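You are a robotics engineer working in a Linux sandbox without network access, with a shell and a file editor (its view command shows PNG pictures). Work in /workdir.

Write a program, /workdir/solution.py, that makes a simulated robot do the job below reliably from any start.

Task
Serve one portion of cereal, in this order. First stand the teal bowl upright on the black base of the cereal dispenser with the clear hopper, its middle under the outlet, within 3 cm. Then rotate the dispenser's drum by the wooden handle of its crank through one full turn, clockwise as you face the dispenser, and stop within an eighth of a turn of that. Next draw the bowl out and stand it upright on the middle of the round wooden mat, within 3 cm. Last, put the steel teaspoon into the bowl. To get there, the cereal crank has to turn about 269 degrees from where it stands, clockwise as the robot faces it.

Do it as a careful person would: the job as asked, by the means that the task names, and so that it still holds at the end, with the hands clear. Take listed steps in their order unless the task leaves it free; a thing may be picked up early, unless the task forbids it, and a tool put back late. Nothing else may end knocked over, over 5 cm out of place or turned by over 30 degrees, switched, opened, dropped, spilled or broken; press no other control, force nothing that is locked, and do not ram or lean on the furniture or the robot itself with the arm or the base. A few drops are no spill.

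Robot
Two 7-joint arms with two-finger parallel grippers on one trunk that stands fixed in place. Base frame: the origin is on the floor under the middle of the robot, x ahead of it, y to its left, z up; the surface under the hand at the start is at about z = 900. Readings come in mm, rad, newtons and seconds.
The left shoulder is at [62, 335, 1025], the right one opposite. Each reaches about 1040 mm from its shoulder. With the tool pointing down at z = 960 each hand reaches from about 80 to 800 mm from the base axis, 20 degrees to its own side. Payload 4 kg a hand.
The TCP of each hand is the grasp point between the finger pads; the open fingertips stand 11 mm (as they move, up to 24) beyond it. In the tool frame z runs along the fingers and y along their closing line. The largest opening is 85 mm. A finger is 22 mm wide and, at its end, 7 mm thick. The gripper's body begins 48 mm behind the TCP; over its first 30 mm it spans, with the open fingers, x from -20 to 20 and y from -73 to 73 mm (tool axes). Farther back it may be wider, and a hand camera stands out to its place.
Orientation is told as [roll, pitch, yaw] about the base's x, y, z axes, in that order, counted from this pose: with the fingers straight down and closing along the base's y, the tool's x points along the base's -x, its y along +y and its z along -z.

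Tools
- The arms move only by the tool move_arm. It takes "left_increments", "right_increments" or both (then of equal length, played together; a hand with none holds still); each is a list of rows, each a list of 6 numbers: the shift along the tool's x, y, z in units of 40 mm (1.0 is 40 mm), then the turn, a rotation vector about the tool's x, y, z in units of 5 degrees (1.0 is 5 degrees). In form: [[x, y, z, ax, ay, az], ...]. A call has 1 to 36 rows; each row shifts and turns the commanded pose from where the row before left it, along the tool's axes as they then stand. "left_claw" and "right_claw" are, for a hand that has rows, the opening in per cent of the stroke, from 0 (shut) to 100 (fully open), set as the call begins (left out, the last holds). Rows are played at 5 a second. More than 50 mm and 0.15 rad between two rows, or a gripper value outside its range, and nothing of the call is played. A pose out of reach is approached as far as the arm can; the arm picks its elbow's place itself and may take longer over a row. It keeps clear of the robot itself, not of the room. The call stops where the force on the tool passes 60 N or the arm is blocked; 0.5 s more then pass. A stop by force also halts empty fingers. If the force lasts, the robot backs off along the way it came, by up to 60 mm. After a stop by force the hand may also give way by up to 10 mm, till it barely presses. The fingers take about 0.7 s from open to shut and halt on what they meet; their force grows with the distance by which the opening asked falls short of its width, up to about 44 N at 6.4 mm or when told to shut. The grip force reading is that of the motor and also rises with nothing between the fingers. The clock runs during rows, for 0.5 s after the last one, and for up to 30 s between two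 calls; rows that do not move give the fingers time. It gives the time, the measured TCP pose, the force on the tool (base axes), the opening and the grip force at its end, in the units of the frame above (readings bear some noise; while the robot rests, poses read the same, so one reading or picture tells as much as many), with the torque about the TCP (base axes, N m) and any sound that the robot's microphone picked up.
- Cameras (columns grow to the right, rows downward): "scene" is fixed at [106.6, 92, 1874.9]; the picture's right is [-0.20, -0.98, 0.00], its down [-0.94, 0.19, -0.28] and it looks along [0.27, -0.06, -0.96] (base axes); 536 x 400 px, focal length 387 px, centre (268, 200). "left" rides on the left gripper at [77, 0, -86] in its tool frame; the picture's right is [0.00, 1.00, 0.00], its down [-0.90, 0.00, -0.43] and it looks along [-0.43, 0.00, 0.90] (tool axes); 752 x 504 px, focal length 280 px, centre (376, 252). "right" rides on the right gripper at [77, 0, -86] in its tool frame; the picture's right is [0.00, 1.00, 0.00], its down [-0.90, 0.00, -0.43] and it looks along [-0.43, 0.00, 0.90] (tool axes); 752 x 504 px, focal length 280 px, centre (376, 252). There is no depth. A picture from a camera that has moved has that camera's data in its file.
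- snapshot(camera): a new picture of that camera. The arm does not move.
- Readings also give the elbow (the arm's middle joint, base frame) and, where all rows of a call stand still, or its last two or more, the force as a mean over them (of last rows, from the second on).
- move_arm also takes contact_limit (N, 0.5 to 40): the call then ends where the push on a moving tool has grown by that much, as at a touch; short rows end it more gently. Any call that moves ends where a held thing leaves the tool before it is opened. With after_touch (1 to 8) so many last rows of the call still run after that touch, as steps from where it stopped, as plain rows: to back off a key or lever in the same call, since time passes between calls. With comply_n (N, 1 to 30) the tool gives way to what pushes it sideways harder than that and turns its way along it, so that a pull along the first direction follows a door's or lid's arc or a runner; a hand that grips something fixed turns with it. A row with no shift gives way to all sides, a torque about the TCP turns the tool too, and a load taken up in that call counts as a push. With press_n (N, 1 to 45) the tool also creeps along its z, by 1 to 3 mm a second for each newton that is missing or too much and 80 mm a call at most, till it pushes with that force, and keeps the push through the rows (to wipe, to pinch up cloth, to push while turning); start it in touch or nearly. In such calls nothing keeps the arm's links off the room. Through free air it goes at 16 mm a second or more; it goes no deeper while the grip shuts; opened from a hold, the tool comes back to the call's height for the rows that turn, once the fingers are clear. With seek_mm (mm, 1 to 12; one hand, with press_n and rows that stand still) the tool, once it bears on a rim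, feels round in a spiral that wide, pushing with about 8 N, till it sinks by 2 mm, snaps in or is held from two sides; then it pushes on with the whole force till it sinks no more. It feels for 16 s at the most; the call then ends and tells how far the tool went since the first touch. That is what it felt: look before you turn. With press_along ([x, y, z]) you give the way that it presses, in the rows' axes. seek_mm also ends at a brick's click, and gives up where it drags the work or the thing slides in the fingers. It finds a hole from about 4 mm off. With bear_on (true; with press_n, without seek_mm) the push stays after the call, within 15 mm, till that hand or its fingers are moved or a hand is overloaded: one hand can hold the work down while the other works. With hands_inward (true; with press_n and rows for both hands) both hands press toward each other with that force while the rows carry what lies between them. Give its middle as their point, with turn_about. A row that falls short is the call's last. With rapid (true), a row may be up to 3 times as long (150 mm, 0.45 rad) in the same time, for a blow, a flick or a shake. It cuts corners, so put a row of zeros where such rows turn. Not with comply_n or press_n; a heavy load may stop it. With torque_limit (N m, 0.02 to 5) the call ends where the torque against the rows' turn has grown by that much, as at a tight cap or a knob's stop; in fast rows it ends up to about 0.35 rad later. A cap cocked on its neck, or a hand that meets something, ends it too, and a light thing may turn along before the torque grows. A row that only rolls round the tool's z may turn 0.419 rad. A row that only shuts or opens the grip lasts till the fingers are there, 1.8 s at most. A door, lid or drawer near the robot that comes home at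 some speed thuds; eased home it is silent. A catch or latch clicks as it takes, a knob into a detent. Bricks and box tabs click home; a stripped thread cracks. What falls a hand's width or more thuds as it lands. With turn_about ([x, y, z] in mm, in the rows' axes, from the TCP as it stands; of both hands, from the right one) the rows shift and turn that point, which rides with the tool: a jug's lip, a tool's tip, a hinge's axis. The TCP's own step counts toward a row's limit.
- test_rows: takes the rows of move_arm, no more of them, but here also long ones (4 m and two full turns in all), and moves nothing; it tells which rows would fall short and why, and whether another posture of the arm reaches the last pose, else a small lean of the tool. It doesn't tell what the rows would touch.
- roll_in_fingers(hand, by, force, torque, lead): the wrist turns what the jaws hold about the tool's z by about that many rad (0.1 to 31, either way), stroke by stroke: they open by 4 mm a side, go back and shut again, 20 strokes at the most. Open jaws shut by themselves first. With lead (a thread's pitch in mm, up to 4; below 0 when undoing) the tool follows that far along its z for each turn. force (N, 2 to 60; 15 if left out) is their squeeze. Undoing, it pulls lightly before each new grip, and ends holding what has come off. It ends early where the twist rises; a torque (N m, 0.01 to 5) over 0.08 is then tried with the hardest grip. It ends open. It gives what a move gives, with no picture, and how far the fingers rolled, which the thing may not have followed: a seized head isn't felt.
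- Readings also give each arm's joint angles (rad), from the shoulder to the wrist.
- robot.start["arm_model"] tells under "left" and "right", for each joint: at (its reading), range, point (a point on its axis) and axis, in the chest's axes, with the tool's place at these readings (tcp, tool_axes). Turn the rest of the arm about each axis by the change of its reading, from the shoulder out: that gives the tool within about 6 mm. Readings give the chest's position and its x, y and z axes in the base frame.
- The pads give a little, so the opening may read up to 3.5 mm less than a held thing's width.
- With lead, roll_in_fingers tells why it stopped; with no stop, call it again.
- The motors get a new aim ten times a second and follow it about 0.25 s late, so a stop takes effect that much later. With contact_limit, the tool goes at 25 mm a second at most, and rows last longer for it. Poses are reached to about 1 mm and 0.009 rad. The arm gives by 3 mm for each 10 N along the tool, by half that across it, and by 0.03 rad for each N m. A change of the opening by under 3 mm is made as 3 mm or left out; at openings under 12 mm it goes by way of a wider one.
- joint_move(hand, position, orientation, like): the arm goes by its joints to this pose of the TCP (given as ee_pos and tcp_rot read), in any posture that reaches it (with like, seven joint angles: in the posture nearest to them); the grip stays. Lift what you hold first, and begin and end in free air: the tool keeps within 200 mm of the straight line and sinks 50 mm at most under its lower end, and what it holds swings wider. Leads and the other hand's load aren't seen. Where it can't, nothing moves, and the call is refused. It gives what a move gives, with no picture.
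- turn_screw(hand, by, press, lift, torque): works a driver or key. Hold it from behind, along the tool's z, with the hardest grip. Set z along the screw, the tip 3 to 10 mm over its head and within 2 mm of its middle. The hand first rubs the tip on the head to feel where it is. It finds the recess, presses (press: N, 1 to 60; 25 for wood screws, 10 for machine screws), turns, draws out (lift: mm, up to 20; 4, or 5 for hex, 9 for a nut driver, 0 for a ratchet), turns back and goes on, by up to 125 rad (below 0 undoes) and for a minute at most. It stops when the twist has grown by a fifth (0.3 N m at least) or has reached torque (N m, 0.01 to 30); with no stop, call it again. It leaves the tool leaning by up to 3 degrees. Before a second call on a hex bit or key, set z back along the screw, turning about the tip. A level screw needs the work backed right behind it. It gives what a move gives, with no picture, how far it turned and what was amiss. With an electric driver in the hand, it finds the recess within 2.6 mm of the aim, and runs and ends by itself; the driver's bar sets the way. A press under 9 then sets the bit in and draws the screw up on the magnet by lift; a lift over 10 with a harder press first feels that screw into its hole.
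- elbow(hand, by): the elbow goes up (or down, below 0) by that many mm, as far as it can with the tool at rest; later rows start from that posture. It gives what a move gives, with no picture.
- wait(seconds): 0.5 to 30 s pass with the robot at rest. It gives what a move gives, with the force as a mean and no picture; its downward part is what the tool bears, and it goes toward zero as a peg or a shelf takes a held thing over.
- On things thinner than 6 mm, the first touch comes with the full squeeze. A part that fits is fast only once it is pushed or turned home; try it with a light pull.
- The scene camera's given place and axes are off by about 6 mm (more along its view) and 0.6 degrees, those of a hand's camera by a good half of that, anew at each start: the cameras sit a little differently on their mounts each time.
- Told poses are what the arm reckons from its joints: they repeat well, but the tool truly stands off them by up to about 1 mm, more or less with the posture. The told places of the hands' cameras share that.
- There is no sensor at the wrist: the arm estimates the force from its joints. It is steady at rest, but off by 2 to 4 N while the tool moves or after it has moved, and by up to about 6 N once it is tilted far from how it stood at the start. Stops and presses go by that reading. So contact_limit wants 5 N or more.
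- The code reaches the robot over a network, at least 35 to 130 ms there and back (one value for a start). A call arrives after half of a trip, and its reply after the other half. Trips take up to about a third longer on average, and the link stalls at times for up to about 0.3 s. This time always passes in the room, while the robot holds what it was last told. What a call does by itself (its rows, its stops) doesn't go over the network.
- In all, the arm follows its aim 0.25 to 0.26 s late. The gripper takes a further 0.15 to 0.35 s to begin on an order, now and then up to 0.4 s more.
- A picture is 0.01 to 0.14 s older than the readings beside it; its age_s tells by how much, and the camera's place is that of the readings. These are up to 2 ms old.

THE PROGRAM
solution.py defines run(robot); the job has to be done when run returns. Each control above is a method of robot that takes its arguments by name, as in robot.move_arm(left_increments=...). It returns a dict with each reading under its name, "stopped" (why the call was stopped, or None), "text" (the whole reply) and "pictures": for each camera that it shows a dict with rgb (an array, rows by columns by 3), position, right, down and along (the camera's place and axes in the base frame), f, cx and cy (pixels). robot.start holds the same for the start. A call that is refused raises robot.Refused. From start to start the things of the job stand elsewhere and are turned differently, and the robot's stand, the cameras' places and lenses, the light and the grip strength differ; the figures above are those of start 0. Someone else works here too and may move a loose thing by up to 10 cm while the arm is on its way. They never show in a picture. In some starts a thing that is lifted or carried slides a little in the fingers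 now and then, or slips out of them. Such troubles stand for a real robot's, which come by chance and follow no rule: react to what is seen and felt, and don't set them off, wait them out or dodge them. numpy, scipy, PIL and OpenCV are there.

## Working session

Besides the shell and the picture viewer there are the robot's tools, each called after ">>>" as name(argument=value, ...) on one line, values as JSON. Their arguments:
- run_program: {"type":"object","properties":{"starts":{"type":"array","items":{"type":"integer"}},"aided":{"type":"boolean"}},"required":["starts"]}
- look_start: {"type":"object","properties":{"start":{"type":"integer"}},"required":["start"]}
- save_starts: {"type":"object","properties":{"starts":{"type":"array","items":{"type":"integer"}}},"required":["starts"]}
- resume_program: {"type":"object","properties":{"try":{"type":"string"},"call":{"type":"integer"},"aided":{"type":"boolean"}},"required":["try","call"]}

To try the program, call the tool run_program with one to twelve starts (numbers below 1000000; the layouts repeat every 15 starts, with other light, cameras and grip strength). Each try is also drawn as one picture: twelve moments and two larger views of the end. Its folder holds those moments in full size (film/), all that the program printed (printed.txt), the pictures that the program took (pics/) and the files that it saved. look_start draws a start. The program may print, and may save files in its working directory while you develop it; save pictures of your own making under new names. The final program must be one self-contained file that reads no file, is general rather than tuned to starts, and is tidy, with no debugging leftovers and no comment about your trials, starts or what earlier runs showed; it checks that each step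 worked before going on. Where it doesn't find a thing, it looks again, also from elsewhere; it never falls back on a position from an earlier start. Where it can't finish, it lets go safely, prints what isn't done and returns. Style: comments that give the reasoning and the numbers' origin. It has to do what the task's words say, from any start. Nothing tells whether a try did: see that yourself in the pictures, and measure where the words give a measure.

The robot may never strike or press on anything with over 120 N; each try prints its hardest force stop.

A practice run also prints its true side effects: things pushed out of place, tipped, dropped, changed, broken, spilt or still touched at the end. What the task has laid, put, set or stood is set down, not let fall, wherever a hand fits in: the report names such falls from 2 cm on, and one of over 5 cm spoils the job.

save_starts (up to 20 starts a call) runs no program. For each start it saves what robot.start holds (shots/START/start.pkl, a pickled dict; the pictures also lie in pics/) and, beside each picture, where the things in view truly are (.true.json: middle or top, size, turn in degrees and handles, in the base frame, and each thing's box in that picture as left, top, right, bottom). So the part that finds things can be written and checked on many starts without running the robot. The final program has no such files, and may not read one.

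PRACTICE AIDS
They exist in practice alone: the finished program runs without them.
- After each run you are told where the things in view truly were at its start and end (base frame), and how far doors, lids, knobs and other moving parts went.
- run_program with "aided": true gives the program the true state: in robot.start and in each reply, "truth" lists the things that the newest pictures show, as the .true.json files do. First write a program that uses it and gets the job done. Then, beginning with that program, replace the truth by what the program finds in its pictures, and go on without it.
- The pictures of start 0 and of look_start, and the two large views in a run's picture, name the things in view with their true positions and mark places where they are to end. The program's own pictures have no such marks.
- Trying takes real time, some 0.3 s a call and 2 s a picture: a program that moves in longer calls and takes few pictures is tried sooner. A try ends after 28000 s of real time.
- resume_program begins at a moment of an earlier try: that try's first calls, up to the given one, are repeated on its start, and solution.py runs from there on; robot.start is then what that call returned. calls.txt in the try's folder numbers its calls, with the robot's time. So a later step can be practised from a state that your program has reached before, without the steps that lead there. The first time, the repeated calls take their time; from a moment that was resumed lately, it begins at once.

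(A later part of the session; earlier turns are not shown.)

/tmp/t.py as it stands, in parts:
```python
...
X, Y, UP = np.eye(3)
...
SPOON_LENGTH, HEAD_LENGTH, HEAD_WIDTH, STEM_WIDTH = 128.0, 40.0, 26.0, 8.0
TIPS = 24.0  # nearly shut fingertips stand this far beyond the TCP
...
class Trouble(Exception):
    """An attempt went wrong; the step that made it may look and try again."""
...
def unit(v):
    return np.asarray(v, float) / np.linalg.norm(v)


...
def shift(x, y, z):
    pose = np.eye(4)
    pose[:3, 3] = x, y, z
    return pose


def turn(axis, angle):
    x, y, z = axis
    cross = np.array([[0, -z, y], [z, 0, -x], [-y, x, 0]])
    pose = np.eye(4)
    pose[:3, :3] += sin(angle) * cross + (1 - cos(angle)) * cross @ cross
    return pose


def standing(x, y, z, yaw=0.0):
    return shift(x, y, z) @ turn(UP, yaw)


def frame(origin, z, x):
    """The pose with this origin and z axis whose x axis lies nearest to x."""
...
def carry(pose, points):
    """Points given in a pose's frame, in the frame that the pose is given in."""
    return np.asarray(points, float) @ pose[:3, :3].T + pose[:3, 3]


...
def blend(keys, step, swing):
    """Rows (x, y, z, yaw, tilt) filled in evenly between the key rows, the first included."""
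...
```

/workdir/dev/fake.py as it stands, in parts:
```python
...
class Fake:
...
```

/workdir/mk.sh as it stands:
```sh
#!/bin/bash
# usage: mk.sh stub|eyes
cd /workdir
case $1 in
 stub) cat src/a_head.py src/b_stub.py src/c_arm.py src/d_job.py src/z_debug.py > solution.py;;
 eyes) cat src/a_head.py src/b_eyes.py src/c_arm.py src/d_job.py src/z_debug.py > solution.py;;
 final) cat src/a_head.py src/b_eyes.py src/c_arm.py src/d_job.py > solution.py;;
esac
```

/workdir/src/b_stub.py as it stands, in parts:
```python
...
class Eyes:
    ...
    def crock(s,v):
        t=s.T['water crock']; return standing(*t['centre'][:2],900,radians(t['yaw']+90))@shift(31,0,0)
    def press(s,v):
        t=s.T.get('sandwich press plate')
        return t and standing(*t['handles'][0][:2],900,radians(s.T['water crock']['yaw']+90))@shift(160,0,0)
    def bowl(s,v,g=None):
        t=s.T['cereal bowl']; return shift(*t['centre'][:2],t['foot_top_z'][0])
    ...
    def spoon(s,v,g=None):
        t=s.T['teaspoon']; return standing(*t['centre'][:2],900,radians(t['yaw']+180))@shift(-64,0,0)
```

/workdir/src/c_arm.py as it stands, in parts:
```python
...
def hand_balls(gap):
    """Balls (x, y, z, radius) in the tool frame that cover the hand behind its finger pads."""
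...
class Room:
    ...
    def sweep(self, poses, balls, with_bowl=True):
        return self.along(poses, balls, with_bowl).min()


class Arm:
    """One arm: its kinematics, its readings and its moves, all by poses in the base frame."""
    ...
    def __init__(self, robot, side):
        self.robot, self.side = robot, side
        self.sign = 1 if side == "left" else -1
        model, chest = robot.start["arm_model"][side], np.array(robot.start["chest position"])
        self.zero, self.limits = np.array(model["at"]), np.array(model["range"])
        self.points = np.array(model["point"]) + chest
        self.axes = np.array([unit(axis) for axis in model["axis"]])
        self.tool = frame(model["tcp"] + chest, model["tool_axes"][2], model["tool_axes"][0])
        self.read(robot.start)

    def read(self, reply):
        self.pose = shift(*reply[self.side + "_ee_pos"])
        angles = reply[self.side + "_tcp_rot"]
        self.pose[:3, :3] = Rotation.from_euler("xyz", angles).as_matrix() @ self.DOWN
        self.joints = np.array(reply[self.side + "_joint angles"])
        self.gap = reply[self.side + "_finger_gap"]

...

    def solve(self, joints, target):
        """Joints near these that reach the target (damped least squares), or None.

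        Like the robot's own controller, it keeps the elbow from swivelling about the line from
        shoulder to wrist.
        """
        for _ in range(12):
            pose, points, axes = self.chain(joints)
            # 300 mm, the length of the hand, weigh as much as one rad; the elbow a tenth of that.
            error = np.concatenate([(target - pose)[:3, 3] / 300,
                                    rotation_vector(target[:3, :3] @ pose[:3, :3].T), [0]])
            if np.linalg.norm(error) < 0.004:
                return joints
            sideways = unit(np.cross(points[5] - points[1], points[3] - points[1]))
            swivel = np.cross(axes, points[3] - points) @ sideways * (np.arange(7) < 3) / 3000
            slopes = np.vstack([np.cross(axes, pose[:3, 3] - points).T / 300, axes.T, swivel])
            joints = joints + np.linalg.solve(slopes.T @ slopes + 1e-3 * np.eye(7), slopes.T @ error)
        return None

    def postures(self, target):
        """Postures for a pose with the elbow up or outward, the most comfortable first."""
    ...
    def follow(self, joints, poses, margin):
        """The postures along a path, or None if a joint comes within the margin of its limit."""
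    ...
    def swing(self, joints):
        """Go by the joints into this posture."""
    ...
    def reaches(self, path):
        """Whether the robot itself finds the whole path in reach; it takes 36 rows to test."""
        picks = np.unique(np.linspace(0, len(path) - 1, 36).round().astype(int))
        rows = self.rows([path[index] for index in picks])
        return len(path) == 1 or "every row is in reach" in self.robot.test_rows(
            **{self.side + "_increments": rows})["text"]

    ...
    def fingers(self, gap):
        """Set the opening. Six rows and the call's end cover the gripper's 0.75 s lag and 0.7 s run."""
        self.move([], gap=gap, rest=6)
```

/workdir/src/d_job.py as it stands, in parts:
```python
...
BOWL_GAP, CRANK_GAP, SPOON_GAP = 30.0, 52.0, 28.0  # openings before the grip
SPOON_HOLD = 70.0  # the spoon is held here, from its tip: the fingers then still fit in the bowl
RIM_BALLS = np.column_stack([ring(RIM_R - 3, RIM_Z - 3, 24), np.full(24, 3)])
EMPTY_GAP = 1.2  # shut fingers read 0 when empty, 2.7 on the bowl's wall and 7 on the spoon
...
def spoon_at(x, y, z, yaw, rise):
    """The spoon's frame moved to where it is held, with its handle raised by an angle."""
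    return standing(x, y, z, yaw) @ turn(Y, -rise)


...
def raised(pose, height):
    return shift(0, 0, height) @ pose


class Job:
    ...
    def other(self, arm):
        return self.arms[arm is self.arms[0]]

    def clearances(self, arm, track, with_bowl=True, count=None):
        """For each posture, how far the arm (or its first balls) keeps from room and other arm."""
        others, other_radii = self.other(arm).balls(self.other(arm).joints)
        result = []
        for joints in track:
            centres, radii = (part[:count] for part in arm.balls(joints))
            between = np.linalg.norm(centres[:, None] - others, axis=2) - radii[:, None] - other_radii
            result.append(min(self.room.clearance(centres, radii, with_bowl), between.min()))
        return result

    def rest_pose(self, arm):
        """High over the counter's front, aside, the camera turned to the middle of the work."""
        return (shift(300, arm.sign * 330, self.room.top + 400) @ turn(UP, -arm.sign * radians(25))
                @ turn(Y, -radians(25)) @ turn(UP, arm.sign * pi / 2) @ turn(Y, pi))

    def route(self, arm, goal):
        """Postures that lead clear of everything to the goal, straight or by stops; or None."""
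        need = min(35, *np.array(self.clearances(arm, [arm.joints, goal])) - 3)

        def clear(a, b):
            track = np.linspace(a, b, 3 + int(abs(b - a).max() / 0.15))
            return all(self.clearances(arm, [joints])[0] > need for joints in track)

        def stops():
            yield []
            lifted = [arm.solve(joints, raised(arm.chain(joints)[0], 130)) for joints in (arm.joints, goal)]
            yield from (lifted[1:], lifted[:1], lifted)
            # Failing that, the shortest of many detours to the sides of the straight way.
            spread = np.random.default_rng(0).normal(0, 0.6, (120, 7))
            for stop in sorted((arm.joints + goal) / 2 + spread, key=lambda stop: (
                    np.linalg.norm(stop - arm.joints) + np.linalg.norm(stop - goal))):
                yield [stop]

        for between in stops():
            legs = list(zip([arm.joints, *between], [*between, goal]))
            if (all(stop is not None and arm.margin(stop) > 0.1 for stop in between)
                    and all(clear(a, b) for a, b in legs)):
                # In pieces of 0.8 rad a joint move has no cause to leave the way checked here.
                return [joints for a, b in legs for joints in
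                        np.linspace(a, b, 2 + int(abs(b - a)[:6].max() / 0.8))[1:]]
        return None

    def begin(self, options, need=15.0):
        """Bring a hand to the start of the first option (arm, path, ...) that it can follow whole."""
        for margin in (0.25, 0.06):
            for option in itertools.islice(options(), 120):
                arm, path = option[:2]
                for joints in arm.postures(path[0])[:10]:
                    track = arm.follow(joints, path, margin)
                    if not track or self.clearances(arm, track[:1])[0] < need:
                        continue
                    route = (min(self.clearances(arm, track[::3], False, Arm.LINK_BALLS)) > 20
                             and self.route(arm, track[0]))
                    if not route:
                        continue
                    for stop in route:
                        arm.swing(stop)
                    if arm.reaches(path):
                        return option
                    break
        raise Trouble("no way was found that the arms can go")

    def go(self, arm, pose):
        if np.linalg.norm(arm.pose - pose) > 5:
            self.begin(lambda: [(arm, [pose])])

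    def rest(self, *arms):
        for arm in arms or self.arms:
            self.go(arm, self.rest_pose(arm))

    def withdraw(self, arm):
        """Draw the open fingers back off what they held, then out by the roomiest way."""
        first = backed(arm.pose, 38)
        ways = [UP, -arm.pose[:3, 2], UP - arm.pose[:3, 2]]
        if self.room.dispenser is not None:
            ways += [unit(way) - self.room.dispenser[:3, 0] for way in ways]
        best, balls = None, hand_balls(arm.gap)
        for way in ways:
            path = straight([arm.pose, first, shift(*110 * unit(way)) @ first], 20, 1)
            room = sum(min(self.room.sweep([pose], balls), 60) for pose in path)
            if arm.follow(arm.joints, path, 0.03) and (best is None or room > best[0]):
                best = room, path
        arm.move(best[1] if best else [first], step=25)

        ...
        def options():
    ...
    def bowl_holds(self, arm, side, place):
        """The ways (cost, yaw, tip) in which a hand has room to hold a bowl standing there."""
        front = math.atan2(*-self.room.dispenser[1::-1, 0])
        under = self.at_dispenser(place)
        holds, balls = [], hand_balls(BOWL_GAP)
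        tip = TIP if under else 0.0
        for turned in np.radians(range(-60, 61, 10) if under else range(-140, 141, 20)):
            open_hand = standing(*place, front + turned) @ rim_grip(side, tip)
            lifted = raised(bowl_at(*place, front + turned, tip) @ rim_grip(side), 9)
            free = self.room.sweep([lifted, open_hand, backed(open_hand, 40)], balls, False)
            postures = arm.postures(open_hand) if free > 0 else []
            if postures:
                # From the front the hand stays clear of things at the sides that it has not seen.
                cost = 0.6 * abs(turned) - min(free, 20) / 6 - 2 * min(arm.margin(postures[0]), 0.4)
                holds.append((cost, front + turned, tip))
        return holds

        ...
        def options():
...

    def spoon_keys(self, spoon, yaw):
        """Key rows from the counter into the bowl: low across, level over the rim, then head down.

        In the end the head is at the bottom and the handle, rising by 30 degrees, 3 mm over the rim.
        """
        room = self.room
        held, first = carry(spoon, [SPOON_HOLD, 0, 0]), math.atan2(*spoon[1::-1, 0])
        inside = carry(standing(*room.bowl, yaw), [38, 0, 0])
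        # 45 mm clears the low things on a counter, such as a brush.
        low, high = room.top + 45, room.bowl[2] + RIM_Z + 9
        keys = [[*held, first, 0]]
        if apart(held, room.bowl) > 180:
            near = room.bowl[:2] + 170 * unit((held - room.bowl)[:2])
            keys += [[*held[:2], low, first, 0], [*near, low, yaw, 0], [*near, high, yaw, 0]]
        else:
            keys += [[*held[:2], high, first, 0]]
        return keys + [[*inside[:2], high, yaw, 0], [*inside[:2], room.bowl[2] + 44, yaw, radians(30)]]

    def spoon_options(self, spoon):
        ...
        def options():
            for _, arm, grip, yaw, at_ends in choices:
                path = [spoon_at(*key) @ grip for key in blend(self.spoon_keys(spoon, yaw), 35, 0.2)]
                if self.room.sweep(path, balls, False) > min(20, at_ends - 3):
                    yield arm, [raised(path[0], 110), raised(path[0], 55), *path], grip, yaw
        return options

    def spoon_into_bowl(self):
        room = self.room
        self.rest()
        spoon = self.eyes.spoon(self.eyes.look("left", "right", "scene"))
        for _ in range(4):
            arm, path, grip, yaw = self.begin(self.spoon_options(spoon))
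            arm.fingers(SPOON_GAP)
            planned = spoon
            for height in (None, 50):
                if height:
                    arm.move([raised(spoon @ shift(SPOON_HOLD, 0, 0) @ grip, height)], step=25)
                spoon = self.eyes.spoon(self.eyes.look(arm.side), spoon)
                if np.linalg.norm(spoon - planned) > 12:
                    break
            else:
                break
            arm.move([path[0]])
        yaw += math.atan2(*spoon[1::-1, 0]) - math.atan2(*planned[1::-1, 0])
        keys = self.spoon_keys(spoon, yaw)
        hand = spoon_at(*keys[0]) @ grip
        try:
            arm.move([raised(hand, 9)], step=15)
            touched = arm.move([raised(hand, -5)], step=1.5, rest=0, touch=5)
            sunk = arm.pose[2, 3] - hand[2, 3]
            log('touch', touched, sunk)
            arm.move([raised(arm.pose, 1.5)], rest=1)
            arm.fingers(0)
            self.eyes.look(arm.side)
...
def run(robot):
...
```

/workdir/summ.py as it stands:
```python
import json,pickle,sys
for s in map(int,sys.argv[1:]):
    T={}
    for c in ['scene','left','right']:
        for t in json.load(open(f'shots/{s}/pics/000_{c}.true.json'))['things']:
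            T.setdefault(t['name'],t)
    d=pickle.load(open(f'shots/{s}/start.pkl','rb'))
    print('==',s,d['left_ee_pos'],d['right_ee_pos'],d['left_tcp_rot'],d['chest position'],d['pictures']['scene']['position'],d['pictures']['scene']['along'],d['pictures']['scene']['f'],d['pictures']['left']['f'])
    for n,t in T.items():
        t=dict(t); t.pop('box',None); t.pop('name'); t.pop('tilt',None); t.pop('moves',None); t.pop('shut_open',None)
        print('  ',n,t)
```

```bash
cd /workdir; cat > dev/dbg3.py <<'E'
import sys; N=sys.argv[1:]; sys.argv=sys.argv[:1]
exec(open('/workdir/dev/fake.py').read()); globals().update({k:v for k,v in G.items() if not k.startswith('__')})
import traceback
from collections import Counter
ob=Job.begin
def b(j,options,need=15.):
    try: return ob(j,options,need)
    except Trouble:
        print([f.name for f in traceback.extract_stack()][-5:]); C=Counter()
        for o in itertools.islice(options(),120):
            arm,path=o[:2]; why=''
            for q in arm.postures(path[0])[:10]:
                t=arm.follow(q,path,-1)
                if not t: why+='x'; continue
                t=np.array(t); m=np.minimum(t-arm.limits[:,0],arm.limits[:,1]-t).min(0)
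                if m.min()<.06: why+=str(m.argmin()+1); continue
                why+='c' if j.clearances(arm,t[:1])[0]<need else 'l' if min(j.clearances(arm,t[::3],False,16))<20 else 'r' if not j.route(arm,t[0]) else 'OK'
            C[arm.side,why]+=1
        print(C.most_common(8),sum(C.values())); print([(a.pose[:3,3].round(),a.joints.round(1),j.clearances(a,[a.joints])) for a in j.arms])
        G['J']=j; raise
Job.begin=b; G['ATTEMPTS']=1
for n in map(int,N):
    print('==',n); G['J']=None; f=Fake(n); run(f); j=G['J']
    if j:
        R=j.room; sp=j.eyes.spoon(0); inv=np.linalg.inv(R.dispenser)
        print('in dispenser frame: crock',carry(inv,R.crock[:3,3]).round(),'spoon',carry(inv@sp,[[0,0,0],[128,0,0]]).round(),'mat',carry(inv,R.mat).round(),'press',carry(inv,R.press[:3,3]).round())
        for side in (1,-1):
            print(side,[(l,round(R.sweep([raised(sp@shift(70,0,0)@turn(Y,radians(l))@frame((0,0,24),-UP,side*X),h) for h in (0,55,110)],hand_balls(28)))) for l in range(-48,49,12)])
E
python3 dev/dbg3.py 2 4 6 | sed 's/np.float64//g' | cut -c1-720
```

```text
== 2
The bowl stands 6 mm from the outlet.
The crank has turned 269 degrees.
['bowl_onto_mat', 'check_mat', 'rest', 'go', 'b']
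[(('right', 'rrrrrr3rr3'), 1)] 1
[(array([ 300.,  330., 1300.]), array([-0.3, -0.3,  0.1,  1.4, -0.3,  1.8,  2.3]), [(41.88622061176358)]), (array([ 231.,  315., 1080.]), array([ 1.4,  1. , -0.6,  0.3, -2.2, -1.9,  0.1]), [(41.88622061176358)])]
Trying to stand the bowl on the mat: no way was found that the arms can go.
Not done: stand the bowl on the mat; put the spoon into the bowl
in dispenser frame: crock [ -18. -320.    0.] spoon [[-275. -159.    0.]
 [-399. -129.    0.]] mat [-292.  395.   10.] press [-45. 360.   0.]
1 [(-48, 10), (-36, 21), (-24, 26), (-12, 29), (0, 30), (12, 29), (24, 26), (36, 21), (48, -3)]
-1 [(-48, -3), (-36, 21), (-24, 26), (-12, 29), (0, 30), (12, 29), (24, 26), (36, 21), (48, 15)]
== 4
The bowl stands 6 mm from the outlet.
The crank has turned 269 degrees.
The bowl stands 0 mm from the mat's middle.
['<module>', 'run', 'run', 'spoon_into_bowl', 'b']
[] 0
[(array([ 300.,  330., 1300.]), array([-0.3, -0.3,  0.1,  1.4, -0.3,  1.8,  2.3]), [(74.79999999999995)]), (array([ 300., -330., 1300.]), array([-0.3, -0.3,  0.1,  1.4, -0.3,  1.8,  2.2]), [(74.79999999999995)])]
Trying to put the spoon into the bowl: no way was found that the arms can go.
Not done: put the spoon into the bowl
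in dispenser frame: crock [  20. -366.    0.] spoon [[ -78. -133.    0.]
 [  30. -201.    0.]] mat [-295.  236.   10.] press [ -7. 314.   0.]
1 [(-48, 15), (-36, 21), (-24, 26), (-12, 28), (0, 4), (12, -12), (24, -17), (36, -27), (48, -26)]
-1 [(-48, -3), (-36, 21), (-24, 26), (-12, 29), (0, 30), (12, 10), (24, -7), (36, -8), (48, -21)]
== 6
The bowl stands 6 mm from the outlet.
The crank has turned 269 degrees.
The bowl stands 0 mm from the mat's middle.
['<module>', 'run', 'run', 'spoon_into_bowl', 'b']
[(('right', 'xxxxxxxxxx'), 27), (('left', 'xxxxxxxxxx'), 19)] 46
[(array([ 300.,  330., 1300.]), array([-0.3, -0.3,  0.1,  1.4, -0.3,  1.8,  2.3]), [(74.70000000000005)]), (array([ 300., -330., 1300.]), array([-0.3, -0.3,  0. ,  1.4, -0.3,  1.8,  2.3]), [(74.70000000000005)])]
Trying to put the spoon into the bowl: no way was found that the arms can go.
Not done: put the spoon into the bowl
in dispenser frame: crock [  19. -247.    0.] spoon [[-183. -116.    0.]
 [-213. -240.    0.]] mat [-254.  152.   10.] press [ -8. 433.   0.]
1 [(-48, -2), (-36, 15), (-24, 26), (-12, 9), (0, 5), (12, 5), (24, -11), (36, -11), (48, -6)]
-1 [(-48, -4), (-36, 12), (-24, 26), (-12, 29), (0, 24), (12, 5), (24, -11), (36, -11), (48, -6)]
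```

```bash
cd /workdir; python3 - <<'E'
s=open('src/c_arm.py').read()
s=s.replace('''        self.points = np.array(model["point"]) + chest
''','''        self.limits[3, 0] = 0.25  # the elbow is kept from stretching out
        self.points = np.array(model["point"]) + chest
''')
open('src/c_arm.py','w').write(s)
s=open('src/d_job.py').read()
s=s.replace('''                holds.append((cost, front + turned, tip))''','''                holds.append((cost + arm.crossing(place), front + turned, tip))''')
old=s[s.index("    def spoon_keys("):s.index("    def spoon_into_bowl(")]
new='''    def spoon_keys(self, spoon, yaw, via):
        """Key rows from the counter into the bowl: low across, head down over the rim, then in."""
        room = self.room
        held, first = carry(spoon, [SPOON_HOLD, 0, 0]), math.atan2(*spoon[1::-1, 0])
        inside = carry(standing(*room.bowl, yaw), [36, 0, 0])
        # 45 mm clears the low things on a counter, such as a brush. The lowered head hangs 35 mm
        # under the fingers.
        low, high = room.top + 45, room.bowl[2] + RIM_Z + 35 + 10
        keys = [[*held, first, 0], [*held[:2], low, first, 0]]
        if via is not None:
            keys.append([*carry(room.dispenser, via)[:2], low, first, 0])
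        away = np.array(keys[-1][:2]) - room.bowl[:2]
        if np.linalg.norm(away) > 165:
            keys.append([*room.bowl[:2] + 165 * unit(away), low, yaw, 0])
        else:
            keys.append([*keys[-1][:2], high - 35, first, 0])
        # In the end the head is on the cereal, 12 mm over the bottom, and the handle just over the rim.
        return keys + [[*keys[-1][:2], high, yaw, SPOON_RISE], [*inside[:2], high, yaw, SPOON_RISE],
                       [*inside[:2], room.bowl[2] + 46, yaw, SPOON_RISE]]

    def spoon_options(self, spoon):
        room, first = self.room, math.atan2(*spoon[1::-1, 0])
        choices, balls = [], hand_balls(SPOON_GAP)
        for side, lean in itertools.product((1, -1), np.radians([0, 12, -12, 24, -24, 36, -36])):
            # The lower corner of the 22 mm wide fingertips comes to the counter.
            grip = (shift(0, 0, 11 * abs(sin(lean))) @ turn(Y, lean) @ frame((0, 0, TIPS), -UP, side * X))
            hand = spoon @ shift(SPOON_HOLD, 0, 0) @ grip
            above = raised(hand, 110)
            at_spoon = room.sweep([hand, raised(hand, 55), above], balls)
            for arm in self.arms if at_spoon > 3 else ():
                if not (arm.postures(hand) and arm.postures(above)):
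                    continue
                for yaw in first + np.radians(range(-240, 241, 30)):
                    ends = [spoon_at(*key) @ grip for key in self.spoon_keys(spoon, yaw, None)[-2:]]
                    at_bowl = room.sweep(ends, balls, False)
                    if at_bowl > 10 and arm.postures(ends[0]):
                        cost = (0.4 * abs(yaw - first) + 5 * abs(lean) + 2 * (1 + ends[0][2, 2])
                                - min(at_spoon, 25) / 6 - min(at_bowl, 40) / 20
                                + arm.crossing(room.bowl) + arm.crossing(spoon[:3, 3]))
                        choices.append((cost, arm, grip, yaw, min(at_spoon, at_bowl)))
        choices.sort(key=lambda choice: choice[0])
        y = carry(np.linalg.inv(room.dispenser) @ spoon, [SPOON_HOLD, 0, 0])[1]
        vias = [None] + [(x, share * y, 0) for x in (-220, -280, -340) for share in (1, 0.5)]
        tips = np.array([[-SPOON_HOLD, 0, 3, 3], [SPOON_LENGTH - SPOON_HOLD, 0, 3, 3]])

        def options():
            for (_, arm, grip, yaw, at_ends), via in itertools.product(choices, vias):
                places = [spoon_at(*key) for key in blend(self.spoon_keys(spoon, yaw, via), 35, 0.2)]
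                path = [place @ grip for place in places]
                if (room.sweep(path, balls, False) > min(20, at_ends - 3)
                        and room.sweep(places[2:], tips, False) > 8):
                    yield arm, [raised(path[0], 110), raised(path[0], 55), *path], grip, yaw, via
        return options

'''
s=s.replace(old,new)
s=s.replace("arm, path, grip, yaw = self.begin(self.spoon_options(spoon))","arm, path, grip, yaw, via = self.begin(self.spoon_options(spoon))").replace("keys = self.spoon_keys(spoon, yaw)\n","keys = self.spoon_keys(spoon, yaw, via)\n")
s=s.replace('''RIM_BALLS =''','''SPOON_RISE = radians(30)  # so steeply it lies between the bowl's bottom and its rim
RIM_BALLS =''',1)
open('src/d_job.py','w').write(s)
s=open('src/c_arm.py').read()
s=s.replace('''    def solve(self''','''    def crossing(self, place):
        """A cost for reaching over to the other arm's side, where that arm is in the way."""
        return max(0, -self.sign * place[1]) / 150

    def solve(self''')
open('src/c_arm.py','w').write(s)
E
./mk.sh stub; (timeout 560 python3 dev/fake.py 0 1 2 3 4 5 6 7 8 9 10 11 12 13 14) 2>&1 | sed 's/np.float64//g' | grep -v "^The"
```

```text
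== 0
    right [-1, [-180.0, 0.0], [-210.0, 16.0], None] 0.3s
    right [0.0] 0.1s
    left [1, [-150.0, 16.0], [-140.0, 0.0], None] 0.2s
    left [((0.0), (1.0)), 62.0, None] 5.0s
Done.
   7.3 s 83 swings
== 1
    right [-1, [-200.0, 0.0], [-210.0, 16.0], None] 0.2s
    left [-65.0] 1.1s
    left [-1, [-150.0, 16.0], [-140.0, 0.0], None] 3.8s
    left [((0.0), (1.0)), -179.0, None] 0.1s
Done.
   7.0 s 70 swings
== 2
    right [1, [-180.0, 0.0], [-210.0, 16.0], None] 0.0s
    left [-65.0] 1.0s
    left [1, [-150.0, 16.0], [-140.0, 0.0], (-350, 110, 0)] 0.4s
    left [((0.0), (1.0)), 226.0, None] 0.4s
Done.
   3.4 s 86 swings
== 3
    right [1, [-180.0, 0.0], [-210.0, 16.0], None] 0.0s
    left [-65.0] 0.9s
    left [1, [-210.0, 16.0], [-180.0, 0.0], None] 0.0s
    right [((0.0), (-1.0)), -20.0, None] 0.0s
Done.
   2.5 s 87 swings
== 4
    right [1, [-180.0, 0.0], [-210.0, 16.0], None] 0.0s
    left [-65.0] 1.0s
    left [1, [-210.0, 16.0], [-180.0, 0.0], None] 0.1s
    right [((0.0), (-1.0)), -32.0, (-220, (-170.17951558539923), 0)] 0.1s
Done.
   2.7 s 88 swings
== 5
    right [-1, [-200.0, 0.0], [-210.0, 16.0], None] 0.3s
    left [-65.0] 0.9s
    left [1, [-210.0, 16.0], [-120.0, 0.0], (-310, 110, 0)] 1.8s
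Trying to put the spoon into the bowl: no way was found that the arms can go.
Not done: put the spoon into the bowl
   37.4 s 52 swings
== 6
    left [-1, [135.0, 0.0], [105.0, 16.0], None] 0.0s
    right [0.0] 0.1s
    left [-1, [165.0, 16.0], [135.0, 0.0], None] 0.4s
    right [((12.0), (-1.0)), -299.0, None] 1.8s
Done.
   4.0 s 77 swings
== 7
    right [1, [-180.0, 0.0], [-210.0, 16.0], None] 0.0s
    left [-65.0] 0.8s
    right [1, [-210.0, 16.0], [-180.0, 0.0], (-310, 110, 0)] 0.6s
    left [((0.0), (1.0)), -101.0, None] 0.0s
Done.
   3.2 s 91 swings
== 8
    right [-1, [-200.0, 0.0], [-210.0, 16.0], None] 0.0s
    left [-65.0] 0.8s
    right [-1, [-210.0, 16.0], [-180.0, 0.0], None] 0.4s
    right [((0.0), (1.0)), 144.0, None] 0.8s
Done.
   3.7 s 84 swings
== 9
    right [-1, [-200.0, 0.0], [-210.0, 16.0], None] 0.0s
    left [-65.0] 0.9s
    left [1, [-210.0, 16.0], [-160.0, 0.0], None] 0.6s
    right [((0.0), (1.0)), -231.0, None] 0.7s
Done.
   3.7 s 85 swings
== 10
    right [1, [-180.0, 0.0], [-210.0, 16.0], None] 0.0s
    left [-65.0] 0.9s
    left [1, [-210.0, 16.0], [-140.0, 0.0], (-310, 110, 0)] 0.7s
    right [((0.0), (1.0)), -234.0, (-220, (-164.52671151375483), 0)] 0.3s
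Done.
   3.3 s 74 swings
== 11
    right [1, [-180.0, 0.0], [-210.0, 16.0], None] 0.1s
    left [-65.0] 1.0s
    right [1, [-210.0, 16.0], [-180.0, 0.0], None] 0.3s
    right [((0.0), (1.0)), 91.0, None] 0.0s
Done.
   3.2 s 88 swings
== 12
    right [1, [-180.0, 0.0], [-210.0, 16.0], None] 0.0s
    left [-65.0] 0.9s
    right [1, [-210.0, 16.0], [-180.0, 0.0], None] 0.3s
    right [((0.0), (1.0)), 52.0, None] 0.0s
Done.
   2.9 s 87 swings
== 13
    right [1, [-180.0, 0.0], [-210.0, 16.0], None] 0.0s
    left [-65.0] 1.0s
    left [1, [-150.0, 16.0], [-160.0, 0.0], None] 0.1s
    left [((12.0), (-1.0)), -73.0, None] 0.6s
Done.
   3.5 s 88 swings
== 14
    left [1, [-180.0, 0.0], [-210.0, 16.0], None] 0.0s
    right [0.0] 0.1s
    left [1, [-210.0, 16.0], [-180.0, 0.0], None] 0.0s
    right [((0.0), (1.0)), 47.0, (-280, (-359.7378285357782), 0)] 0.1s
Done.
   1.5 s 64 swings
```

```bash
cd /workdir; python3 dev/dbg3.py 5 | sed 's/np.float64//g' | cut -c1-720; python3 summ.py 5 | cut -c1-200
```

```text
== 5
The bowl stands 6 mm from the outlet.
The crank has turned 269 degrees.
The bowl stands 0 mm from the mat's middle.
['<module>', 'run', 'run', 'spoon_into_bowl', 'b']
[(('left', '43434444x3'), 6), (('left', '7353743444'), 6), (('left', '77717c77x5'), 5), (('left', '43434444x7'), 5), (('left', 'x753x43444'), 5), (('left', 'ccc17cl7xc'), 4), (('left', 'ccc3cclcxc'), 4), (('left', 'c3c3cclcx3'), 4)] 120
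[(array([ 300.,  330., 1300.]), array([-0.3, -0.3,  0.1,  1.4, -0.3,  1.8,  2.3]), [(74.70000000000005)]), (array([ 300., -330., 1300.]), array([-0.3, -0.3,  0.1,  1.4, -0.3,  1.8,  2.3]), [(74.70000000000005)])]
Trying to put the spoon into the bowl: no way was found that the arms can go.
Not done: put the spoon into the bowl
in dispenser frame: crock [ -17. -320.    0.] spoon [[-323.  -59.    0.]
 [-391. -167.    0.]] mat [-316.  395.   10.] press [-44. 360.   0.]
1 [(-48, 15), (-36, 21), (-24, 26), (-12, 29), (0, 30), (12, 29), (24, 26), (36, 21), (48, -3)]
-1 [(-48, -3), (-36, 21), (-24, 26), (-12, 29), (0, 30), (12, 29), (24, 26), (36, 21), (48, 15)]
== 5 [350.1, 137.8, 1173.9] [341.8, -157.3, 1210.0] [0.0, 0.0, 0.0] [0.1, -0.0, 1024.7] [ -10.3  105.5 1898.8] [ 0.3332 -0.1001 -0.9375] 396.6 280.3
   cereal bowl {'centre': [285.0, 70.0, 930.0], 'size': [144.0, 144.0, 59.0], 'yaw': -122.0, 'foot_top_z': [900.0, 959.0]}
   spot under the cereal dispenser {'top': [597.0, -80.0, 912.0], 'size': [30.0, 30.0], 'yaw': -90.0}
   cereal crank {'centre': [525.0, -99.0, 1063.0], 'handles': [[509.0, -106.0, 1062.0]], 'axis': [1.0, 0.0, 0.0], 'pivot': [557.0, -80.0, 1063.0], 'now': 91.2}
   trivet {'centre': [281.0, 315.0, 905.0], 'size': [150.0, 150.0, 10.0], 'yaw': -67.0, 'foot_top_z': [900.0, 910.0]}
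   teaspoon {'centre': [240.0, -193.0, 903.0], 'size': [128.0, 26.0, 6.0], 'yaw': 58.0, 'foot_top_z': [900.0, 906.0]}
   sandwich press switch {'centre': [439.0, 170.0, 928.0], 'handles': [[437.0, 170.0, 921.0]], 'axis': [0.0, -1.0, 0.0], 'pivot': [441.0, 170.0, 928.0], 'now': -7.0}
   crock spigot {'centre': [419.0, -400.0, 1128.0], 'handles': [[419.0, -400.0, 1138.0]], 'axis': [0.0, -1.0, 0.0], 'pivot': [420.0, -400.0, 1107.0], 'now': 0.0}
   sandwich press plate {'centre': [553.0, 280.0, 993.0], 'handles': [[393.0, 280.0, 985.0]], 'axis': [0.0, 1.0, 0.0], 'pivot': [694.0, 280.0, 971.0], 'now': -0.0}
   cereal dispenser {'centre': [615.0, -80.0, 1080.0], 'size': [180.0, 215.0, 360.0], 'yaw': -90.0, 'foot_top_z': [900.0, 1260.0]}
   sandwich press {'centre': [576.0, 280.0, 934.0], 'size': [300.0, 263.0, 67.0], 'yaw': -90.0, 'foot_top_z': [900.0, 967.0]}
   water crock {'centre': [549.0, -400.0, 1078.0], 'size': [220.0, 282.0, 363.0], 'yaw': -90.0, 'foot_top_z': [897.0, 1260.0]}
   dish brush {'centre': [277.0, -420.0, 920.0], 'size': [250.0, 50.0, 39.0], 'yaw': 90.0, 'foot_top_z': [900.0, 939.0], 'handles': [[278.0, -485.0, 913.0]]}
   measuring beaker {'centre': [317.0, 480.0, 948.0], 'size': [68.0, 65.0, 95.0], 'yaw': 90.0, 'foot_top_z': [900.0, 995.0]}
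   snack cupboard drawer {'centre': [409.0, 327.0, 771.0], 'handles': [[165.0, 327.0, 790.0]], 'axis': [-1.0, 0.0, 0.0], 'now': 0.0}
```

```bash
cd /workdir; python3 - <<'E'
s=open('src/d_job.py').read()
old=s[s.index("    def clearances("):s.index("    def rest_pose(")]
new='''    def spacing(self, arm, track):
        """How far the arm keeps from the other one in these postures."""
        others, other_radii = self.other(arm).balls(self.other(arm).joints)
        return min((np.linalg.norm(centres[:, None] - others, axis=2) - radii[:, None] - other_radii).min()
                   for centres, radii in map(arm.balls, track))

    def clearance(self, arm, joints):
        return min(self.room.clearance(*arm.balls(joints)), self.spacing(arm, [joints]))

'''
s=s.replace(old,new)
s=s.replace('''        need = min(35, *np.array(self.clearances(arm, [arm.joints, goal])) - 3)''','''        need = min(35, self.clearance(arm, arm.joints) - 3, self.clearance(arm, goal) - 3)''')
s=s.replace("all(self.clearances(arm, [joints])[0] > need for joints in track)","all(self.clearance(arm, joints) > need for joints in track)")
old=s[s.index("    def begin("):s.index("    def go(self")]
new='''    def track(self, arm, joints, path, margin, need):
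        """The postures along a path, if it starts with the needed room and the links stay clear."""
        if self.room.clearance(*arm.balls(joints)) < need:
            return None
        track = arm.follow(joints, path, margin)
        for centres, radii in map(arm.balls, (track or [])[::2]):
            if self.room.clearance(centres[:Arm.LINK_BALLS], radii[:Arm.LINK_BALLS], False) < 20:
                return None
        return track

    def begin(self, options, need=15.0):
        """Bring a hand to the start of the first option (arm, path, ...) that it can follow whole."""
        for margin, count in ((0.25, 60), (0.06, 400)):
            for option in itertools.islice(options(), count):
                arm, path = option[:2]
                for joints in arm.postures(path[0])[:10]:
                    track = self.track(arm, joints, path, margin, need)
                    if not track:
                        continue
                    if len(path) > 1 and self.spacing(arm, track) < 50:
                        aside = shift(230, -arm.sign * 560, self.room.top + 430) @ turn(Y, pi)
                        self.go(self.other(arm), aside)
                    route = self.spacing(arm, track) > 30 and self.route(arm, track[0])
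                    if not route:
                        continue
                    for stop in route:
                        arm.swing(stop)
                    if arm.reaches(path):
                        return option
                    break
        raise Trouble("no way was found that the arms can go")

'''
s=s.replace(old,new)
old=s[s.index("            for (_, arm, grip, yaw, at_ends), via in"):s.index("        return options\n\n    def spoon_into_bowl")]
new='''            for _, arm, grip, yaw, at_ends in choices:
                for via in vias:
                    places = [spoon_at(*key) for key in blend(self.spoon_keys(spoon, yaw, via), 35, 0.2)]
                    path = [place @ grip for place in places]
                    if (room.sweep(path, balls, False) > min(20, at_ends - 3)
                            and room.sweep(places[2:], tips, False) > 8):
                        yield arm, [raised(path[0], 110), raised(path[0], 55), *path], grip, yaw, via
                        break
'''
s=s.replace(old,new)
open('src/d_job.py','w').write(s)
E
./mk.sh stub; (timeout 560 python3 dev/fake.py 0 1 2 3 4 5 6 7 8 9 10 11 12 13 14) 2>&1 | sed 's/np.float64//g' | grep -v "^The" | paste -sd' ' | sed 's/== /\n/g; s/  */ /g; s/\.0//g'
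```

```text
0 right [-1, [-180, 0], [-210, 16], None] 0.3s right [0] 0.2s left [1, [-150, 16], [-140, 0], None] 0.2s left [((0), (1)), 62, None] 0.8s Done. 3.5 s 83 swings 
1 right [-1, [-200, 0], [-210, 16], None] 0.1s left [-65] 0.5s left [-1, [-150, 16], [-140, 0], None] 4.9s left [((0), (1)), -179, None] 0.1s Done. 7.6 s 86 swings 
2 right [1, [-180, 0], [-210, 16], None] 0.1s left [-65] 0.8s left [1, [-150, 16], [-140, 0], (-350, 110, 0)] 0.5s Trying to put the spoon into the bowl: no way was found that the arms can go. Not done: put the spoon into the bowl 3.1 s 77 swings 
3 right [1, [-180, 0], [-210, 16], None] 0.1s left [-65] 0.9s left [1, [-210, 16], [-180, 0], None] 0.1s right [((0), (-1)), -20, None] 0s Done. 2.7 s 87 swings 
4 right [1, [-180, 0], [-210, 16], None] 0.1s left [-65] 0.8s left [1, [-210, 16], [-180, 0], None] 0.1s Trying to put the spoon into the bowl: no way was found that the arms can go. Not done: put the spoon into the bowl 2.4 s 77 swings 
5 right [-1, [-200, 0], [-210, 16], None] 0.1s left [-65] 0.4s Trying to stand the bowl on the mat: no way was found that the arms can go. Not done: stand the bowl on the mat; put the spoon into the bowl 1.5 s 48 swings 
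6 left [-1, [135, 0], [105, 16], None] 0.1s right [0] 0.2s left [-1, [165, 16], [135, 0], None] 0.5s right [((12), (-1)), -299, None] 0.4s Done. 2.9 s 77 swings 
7 right [1, [-180, 0], [-210, 16], None] 0.1s left [-65] 0.5s Trying to stand the bowl on the mat: no way was found that the arms can go. Not done: stand the bowl on the mat; put the spoon into the bowl 1.9 s 72 swings 
8 right [-1, [-200, 0], [-210, 16], None] 0.1s left [-65] 0.4s right [-1, [-210, 16], [-180, 0], None] 0.6s right [((0), (1)), 144, None] 0.2s Done. 3.1 s 84 swings 
9 right [-1, [-200, 0], [-210, 16], None] 0s left [-65] 0.4s Trying to stand the bowl on the mat: no way was found that the arms can go. Not done: stand the bowl on the mat; put the spoon into the bowl 1.6 s 68 swings 
10 right [1, [-180, 0], [-210, 16], None] 0.1s left [-65] 0.4s Trying to stand the bowl on the mat: no way was found that the arms can go. Not done: stand the bowl on the mat; put the spoon into the bowl 1.3 s 51 swings 
11 right [1, [-180, 0], [-210, 16], None] 0.1s left [-65] 0.7s right [1, [-210, 16], [-180, 0], None] 0.3s right [((0), (1)), 91, None] 0s Done. 3.1 s 88 swings 
12 right [1, [-180, 0], [-210, 16], None] 0.1s left [-65] 0.8s right [1, [-210, 16], [-180, 0], None] 0.3s right [((0), (1)), 52, None] 0s Done. 2.9 s 87 swings 
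13 right [1, [-180, 0], [-210, 16], None] 0.1s left [-65] 0.5s left [1, [-150, 16], [-160, 0], None] 0.2s left [((12), (-1)), -73, None] 0.8s Done. 3.2 s 80 swings 
14 left [1, [-180, 0], [-210, 16], None] 0s right [0] 0.1s left [1, [-210, 16], [-180, 0], None] 0.1s right [((0), (1)), 47, (-280, (-359.7378285357782), 0)] 0.1s Done. 1.8 s 76 swings
```

```bash
cd /workdir; python3 - <<'E'
s=open('src/d_job.py').read()
s=s.replace('''                        aside = shift(230, -arm.sign * 560, self.room.top + 430) @ turn(Y, pi)
                        self.go(self.other(arm), aside)
''','''                        idle = self.other(arm)
                        self.go(idle, shift(-50, idle.sign * 220, 20) @ self.rest_pose(idle))
''')
open('src/d_job.py','w').write(s)
E
./mk.sh stub; (timeout 560 python3 dev/fake.py 0 1 2 3 4 5 6 7 8 9 10 11 12 13 14) 2>&1 | sed 's/np.float64//g' | grep -v "^The" | paste -sd' ' | sed 's/== /\n/g; s/  */ /g; s/\.0//g'
```

```text
0 right [-1, [-180, 0], [-210, 16], None] 0.4s right [0] 0.2s left [1, [-150, 16], [-140, 0], None] 0.2s left [((0), (1)), 62, None] 0.9s Done. 3.6 s 83 swings 
1 right [-1, [-200, 0], [-210, 16], None] 0.1s left [-65] 0.5s left [-1, [-150, 16], [-140, 0], None] 5.1s left [((0), (1)), -179, None] 0.1s Done. 7.8 s 86 swings 
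2 right [1, [-180, 0], [-210, 16], None] 0.1s left [-65] 0.8s left [1, [-150, 16], [-140, 0], (-350, 110, 0)] 0.5s Trying to put the spoon into the bowl: no way was found that the arms can go. Not done: put the spoon into the bowl 3.1 s 77 swings 
3 right [1, [-180, 0], [-210, 16], None] 0s left [-65] 0.9s left [1, [-210, 16], [-180, 0], None] 0.1s right [((0), (-1)), -20, None] 0s Done. 2.7 s 87 swings 
4 right [1, [-180, 0], [-210, 16], None] 0.1s left [-65] 0.8s left [1, [-210, 16], [-180, 0], None] 0.1s Trying to put the spoon into the bowl: no way was found that the arms can go. Not done: put the spoon into the bowl 2.3 s 77 swings 
5 right [-1, [-200, 0], [-210, 16], None] 0.1s left [-65] 0.4s Trying to stand the bowl on the mat: no way was found that the arms can go. Not done: stand the bowl on the mat; put the spoon into the bowl 1.5 s 48 swings 
6 left [-1, [135, 0], [105, 16], None] 0.1s right [0] 0.2s left [-1, [165, 16], [135, 0], None] 0.5s right [((12), (-1)), -299, None] 0.4s Done. 2.9 s 77 swings 
7 right [1, [-180, 0], [-210, 16], None] 0.1s left [-65] 0.5s Trying to stand the bowl on the mat: no way was found that the arms can go. Not done: stand the bowl on the mat; put the spoon into the bowl 2 s 72 swings 
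8 right [-1, [-200, 0], [-210, 16], None] 0.1s left [-65] 0.4s right [-1, [-210, 16], [-180, 0], None] 0.6s right [((0), (1)), 144, None] 0.2s Done. 3.2 s 84 swings 
9 right [-1, [-200, 0], [-210, 16], None] 0.1s left [-65] 0.4s Trying to stand the bowl on the mat: no way was found that the arms can go. Not done: stand the bowl on the mat; put the spoon into the bowl 1.6 s 68 swings 
10 right [1, [-180, 0], [-210, 16], None] 0.1s left [-65] 0.4s Trying to stand the bowl on the mat: no way was found that the arms can go. Not done: stand the bowl on the mat; put the spoon into the bowl 1.3 s 51 swings 
11 right [1, [-180, 0], [-210, 16], None] 0.1s left [-65] 0.7s right [1, [-210, 16], [-180, 0], None] 0.3s right [((0), (1)), 91, None] 0s Done. 3.1 s 88 swings 
12 right [1, [-180, 0], [-210, 16], None] 0.1s left [-65] 0.8s right [1, [-210, 16], [-180, 0], None] 0.3s right [((0), (1)), 52, None] 0.1s Done. 2.9 s 87 swings 
13 right [1, [-180, 0], [-210, 16], None] 0.1s left [-65] 0.5s left [1, [-150, 16], [-160, 0], None] 0.2s left [((12), (-1)), -73, None] 0.8s Done. 3.2 s 80 swings 
14 left [1, [-180, 0], [-210, 16], None] 0s right [0] 0.1s left [1, [-210, 16], [-180, 0], None] 0.1s right [((0), (1)), 47, (-280, (-359.7378285357782), 0)] 0.1s Done. 1.8 s 76 swings
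```

```bash
cd /workdir; cat > dev/dbg3.py <<'E'
import sys; N=sys.argv[1:]; sys.argv=sys.argv[:1]
exec(open('/workdir/dev/fake.py').read()); globals().update({k:v for k,v in G.items() if not k.startswith('__')})
import traceback
from collections import Counter
ob=Job.begin
def b(j,options,need=15.):
    try: return ob(j,options,need)
    except Trouble:
        print([f.name for f in traceback.extract_stack()][-5:]); C=Counter()
        for o in itertools.islice(options(),120):
            arm,path=o[:2]; why=''
            for q in arm.postures(path[0])[:10]:
                t=arm.follow(q,path,-1)
                if not t: why+='x'; continue
                t=np.array(t); m=np.minimum(t-arm.limits[:,0],arm.limits[:,1]-t).min(0)
                if m.min()<.06: why+=str(m.argmin()+1); continue
                why+='c' if j.room.clearance(*arm.balls(q))<need else 'l' if not j.track(arm,q,path,.06,need) else 's' if j.spacing(arm,t)<30 else 'r' if not j.route(arm,t[0]) else 'OK'
            C[arm.side,why]+=1
        print(C.most_common(8),sum(C.values())); print([(a.pose[:3,3].round(),a.joints.round(1),j.clearance(a,a.joints)) for a in j.arms])
        G['J']=j; raise
Job.begin=b; G['ATTEMPTS']=1
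for n in map(int,N):
    print('==',n); G['J']=None; f=Fake(n); run(f); j=G['J']
E
python3 dev/dbg3.py 2 5 7| sed 's/np.float64//g' | cut -c1-520 | grep -v ^The
```

```text
== 2
['spoon_into_bowl', 'b', 'begin', 'go', 'b']
[(('right', ''), 1)] 1
[(array([ 300.,  330., 1300.]), array([-0.3, -0.3,  0.1,  1.4, -0.3,  1.8,  2.3]), (74.70000000000005)), (array([ 300., -330., 1300.]), array([-0.3, -0.3,  0.1,  1.4, -0.3,  1.8,  2.2]), (74.70000000000005))]
['<module>', 'run', 'run', 'spoon_into_bowl', 'b']
[(('left', 'xxxxxxxxxx'), 4), (('left', 'OKOKOKlOK535cOK'), 3), (('left', 'OKxOKxOKcxOKcx'), 3), (('left', 'OKOKOKxxOKl1xx'), 2), (('right', 'OKOK17OKOK11OKOK'), 2), (('left', 'OKOK5OK5l51OK7'), 2), (('left', 'xxxxx7xxxx'), 2), (('left', 'OKOK5OK5l53OKl'), 2)] 120
[(array([ 300.,  330., 1300.]), array([-0.3, -0.3,  0.1,  1.4, -0.3,  1.8,  2.3]), (74.70000000000005)), (array([ 300., -330., 1300.]), array([-0.3, -0.3,  0.1,  1.4, -0.3,  1.8,  2.2]), (74.70000000000005))]
Trying to put the spoon into the bowl: no way was found that the arms can go.
Not done: put the spoon into the bowl
== 5
['move_bowl', 'b', 'begin', 'go', 'b']
[(('right', ''), 1)] 1
[(array([ 300.,  330., 1300.]), array([-0.3, -0.3,  0.1,  1.4, -0.3,  1.8,  2.3]), (74.70000000000005)), (array([ 300., -330., 1300.]), array([-0.3, -0.3,  0.1,  1.4, -0.3,  1.8,  2.3]), (74.70000000000005))]
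['run', 'run', 'bowl_onto_mat', 'move_bowl', 'b']
[(('left', ''), 9), (('left', 'OKOKcc1clcc1'), 4), (('left', 'OKccOK1cl11c'), 3), (('left', 'sslslss1s6'), 2), (('left', 'sssss61s11'), 2), (('left', 'ccOKlccOK3cc'), 2), (('left', 'cOKcc7OK3c7c'), 2), (('right', 'x4x7473444'), 2)] 120
[(array([ 300.,  330., 1300.]), array([-0.3, -0.3,  0.1,  1.4, -0.3,  1.8,  2.3]), (74.70000000000005)), (array([ 300., -330., 1300.]), array([-0.3, -0.3,  0.1,  1.4, -0.3,  1.8,  2.3]), (74.70000000000005))]
Trying to stand the bowl on the mat: no way was found that the arms can go.
Not done: stand the bowl on the mat; put the spoon into the bowl
== 7
['move_bowl', 'b', 'begin', 'go', 'b']
[(('left', ''), 1)] 1
[(array([ 300.,  330., 1300.]), array([-0.3, -0.3,  0.1,  1.4, -0.3,  1.8,  2.3]), (74.79999999999995)), (array([ 300., -330., 1300.]), array([-0.4, -0.3,  0. ,  1.4, -0.3,  1.8,  2.3]), (74.79999999999995))]
['run', 'run', 'bowl_onto_mat', 'move_bowl', 'b']
[(('left', 'OKlOKllcOK7l5'), 3), (('left', '5OK7c7xOK7cc'), 3), (('left', 'ccOKcccOK17c'), 3), (('left', '7x7xxxOK5lOK'), 2), (('right', 'OKOKOKlOKc77rOK'), 2), (('left', 'sscl1slc1'), 2), (('right', 'x4744x4414'), 2), (('right', '747x4x4144'), 2)] 120
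[(array([ 300.,  330., 1300.]), array([-0.3, -0.3,  0.1,  1.4, -0.3,  1.8,  2.3]), (74.79999999999995)), (array([ 300., -330., 1300.]), array([-0.4, -0.3,  0. ,  1.4, -0.3,  1.8,  2.3]), (74.79999999999995))]
Trying to stand the bowl on the mat: no way was found that the arms can go.
Not done: stand the bowl on the mat; put the spoon into the bowl
```

```bash
cd /workdir; python3 - <<'E'
s=open('src/d_job.py').read()
s=s.replace('''                        idle = self.other(arm)
                        self.go(idle, shift(-50, idle.sign * 220, 20) @ self.rest_pose(idle))
''','''                        self.make_way(self.other(arm))
''')
s=s.replace('''    def withdraw(self''','''    def make_way(self, arm):
        """Turn a resting arm outward about its shoulder."""
        shoulder = shift(*arm.points[1])
        self.go(arm, shoulder @ turn(UP, arm.sign * radians(65)) @ np.linalg.inv(shoulder) @ self.rest_pose(arm))

    def withdraw(self''')
open('src/d_job.py','w').write(s)
E
./mk.sh stub; (timeout 560 python3 dev/fake.py 0 1 2 3 4 5 6 7 8 9 10 11 12 13 14) 2>&1 | sed 's/np.float64//g' | grep -v "^The" | paste -sd' ' | sed 's/== /\n/g; s/  */ /g; s/\.0//g'
```

```text
0 right [-1, [-180, 0], [-210, 16], None] 0.4s right [0] 0.2s left [1, [-150, 16], [-140, 0], None] 0.2s left [((0), (1)), 62, None] 0.9s Done. 3.6 s 83 swings 
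1 right [-1, [-200, 0], [-210, 16], None] 0.1s left [-65] 0.5s left [-1, [-150, 16], [-140, 0], None] 5s left [((0), (1)), -179, None] 0.1s Done. 7.6 s 86 swings 
2 right [1, [-180, 0], [-210, 16], None] 0.1s left [-65] 0.8s left [1, [-150, 16], [-140, 0], (-350, 110, 0)] 0.5s left [((0), (1)), 226, None] 0.2s Done. 3.3 s 90 swings 
3 right [1, [-180, 0], [-210, 16], None] 0.1s left [-65] 0.9s left [1, [-210, 16], [-180, 0], None] 0.1s right [((0), (-1)), -20, None] 0.1s Done. 2.7 s 87 swings 
4 right [1, [-180, 0], [-210, 16], None] 0.1s left [-65] 0.8s left [1, [-210, 16], [-180, 0], None] 0.1s right [((0), (-1)), -32, (-220, (-170.17951558539923), 0)] 0.2s Trying to put the spoon into the bowl: no way was found that the arms can go. Not done: put the spoon into the bowl 2.7 s 82 swings 
5 right [-1, [-200, 0], [-210, 16], None] 0.1s left [-65] 0.4s left [1, [-150, 16], [-120, 0], (-310, 110, 0)] 0.8s left [((0), (1)), -122, None] 0.1s Done. 3 s 71 swings 
6 left [-1, [135, 0], [105, 16], None] 0.1s right [0] 0.2s left [-1, [165, 16], [135, 0], None] 0.5s right [((12), (-1)), -299, None] 0.4s Done. 2.8 s 77 swings 
7 right [1, [-180, 0], [-210, 16], None] 0.1s left [-65] 0.5s right [1, [-210, 16], [-180, 0], (-310, 110, 0)] 0.6s Trying to stand the bowl on the mat: no way was found that the arms can go. Not done: stand the bowl on the mat; put the spoon into the bowl 2.4 s 79 swings 
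8 right [-1, [-200, 0], [-210, 16], None] 0.1s left [-65] 0.4s right [-1, [-210, 16], [-180, 0], None] 0.6s right [((0), (1)), 144, None] 0.2s Done. 3.1 s 84 swings 
9 right [-1, [-200, 0], [-210, 16], None] 0s left [-65] 0.4s left [1, [-150, 16], [-140, 0], None] 0.6s right [((0), (1)), -231, None] 0.1s Done. 2.9 s 89 swings 
10 right [1, [-180, 0], [-210, 16], None] 0.1s left [-65] 0.4s left [1, [-150, 16], [-140, 0], (-310, 110, 0)] 0.6s right [((0), (1)), -234, (-220, (-164.52671151375483), 0)] 0.4s Done. 2.9 s 78 swings 
11 right [1, [-180, 0], [-210, 16], None] 0.1s left [-65] 0.7s right [1, [-210, 16], [-180, 0], None] 0.3s right [((0), (1)), 91, None] 0s Done. 3.2 s 88 swings 
12 right [1, [-180, 0], [-210, 16], None] 0.1s left [-65] 0.7s right [1, [-210, 16], [-180, 0], None] 0.3s right [((0), (1)), 52, None] 0s Done. 2.9 s 87 swings 
13 right [1, [-180, 0], [-210, 16], None] 0.1s left [-65] 0.5s left [1, [-150, 16], [-160, 0], None] 0.2s left [((12), (-1)), -73, None] 0.8s Done. 3.2 s 80 swings 
14 left [1, [-180, 0], [-210, 16], None] 0s right [0] 0.1s left [1, [-210, 16], [-180, 0], None] 0.1s right [((0), (1)), 47, (-280, (-359.7378285357782), 0)] 0.1s Done. 1.7 s 76 swings
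```

```bash
cd /workdir; python3 - <<'E'
s=open('src/d_job.py').read()
s=s.replace('''        for arm in arms or self.arms:
            self.go(arm, self.rest_pose(arm))''','''        for arm in sorted(arms or self.arms, key=lambda arm: arm.pose[2, 3]):  # the busy one first
            self.go(arm, self.rest_pose(arm))''')
open('src/d_job.py','w').write(s)
E
./mk.sh stub; (timeout 560 python3 dev/fake.py 4 7) 2>&1 | sed 's/np.float64//g' | grep -v "^The" | paste -sd' ' | sed 's/== /\n/g; s/  */ /g; s/\.0//g'
```

```text
4 right [1, [-180, 0], [-210, 16], None] 0.1s left [-65] 0.8s left [1, [-210, 16], [-180, 0], None] 0.1s right [((0), (-1)), -32, (-220, (-170.17951558539923), 0)] 0.2s Done. 2.7 s 92 swings 
7 right [1, [-180, 0], [-210, 16], None] 0.1s left [-65] 0.5s right [1, [-210, 16], [-180, 0], (-310, 110, 0)] 0.6s left [((0), (1)), -101, None] 0.1s Done. 3.2 s 99 swings
```

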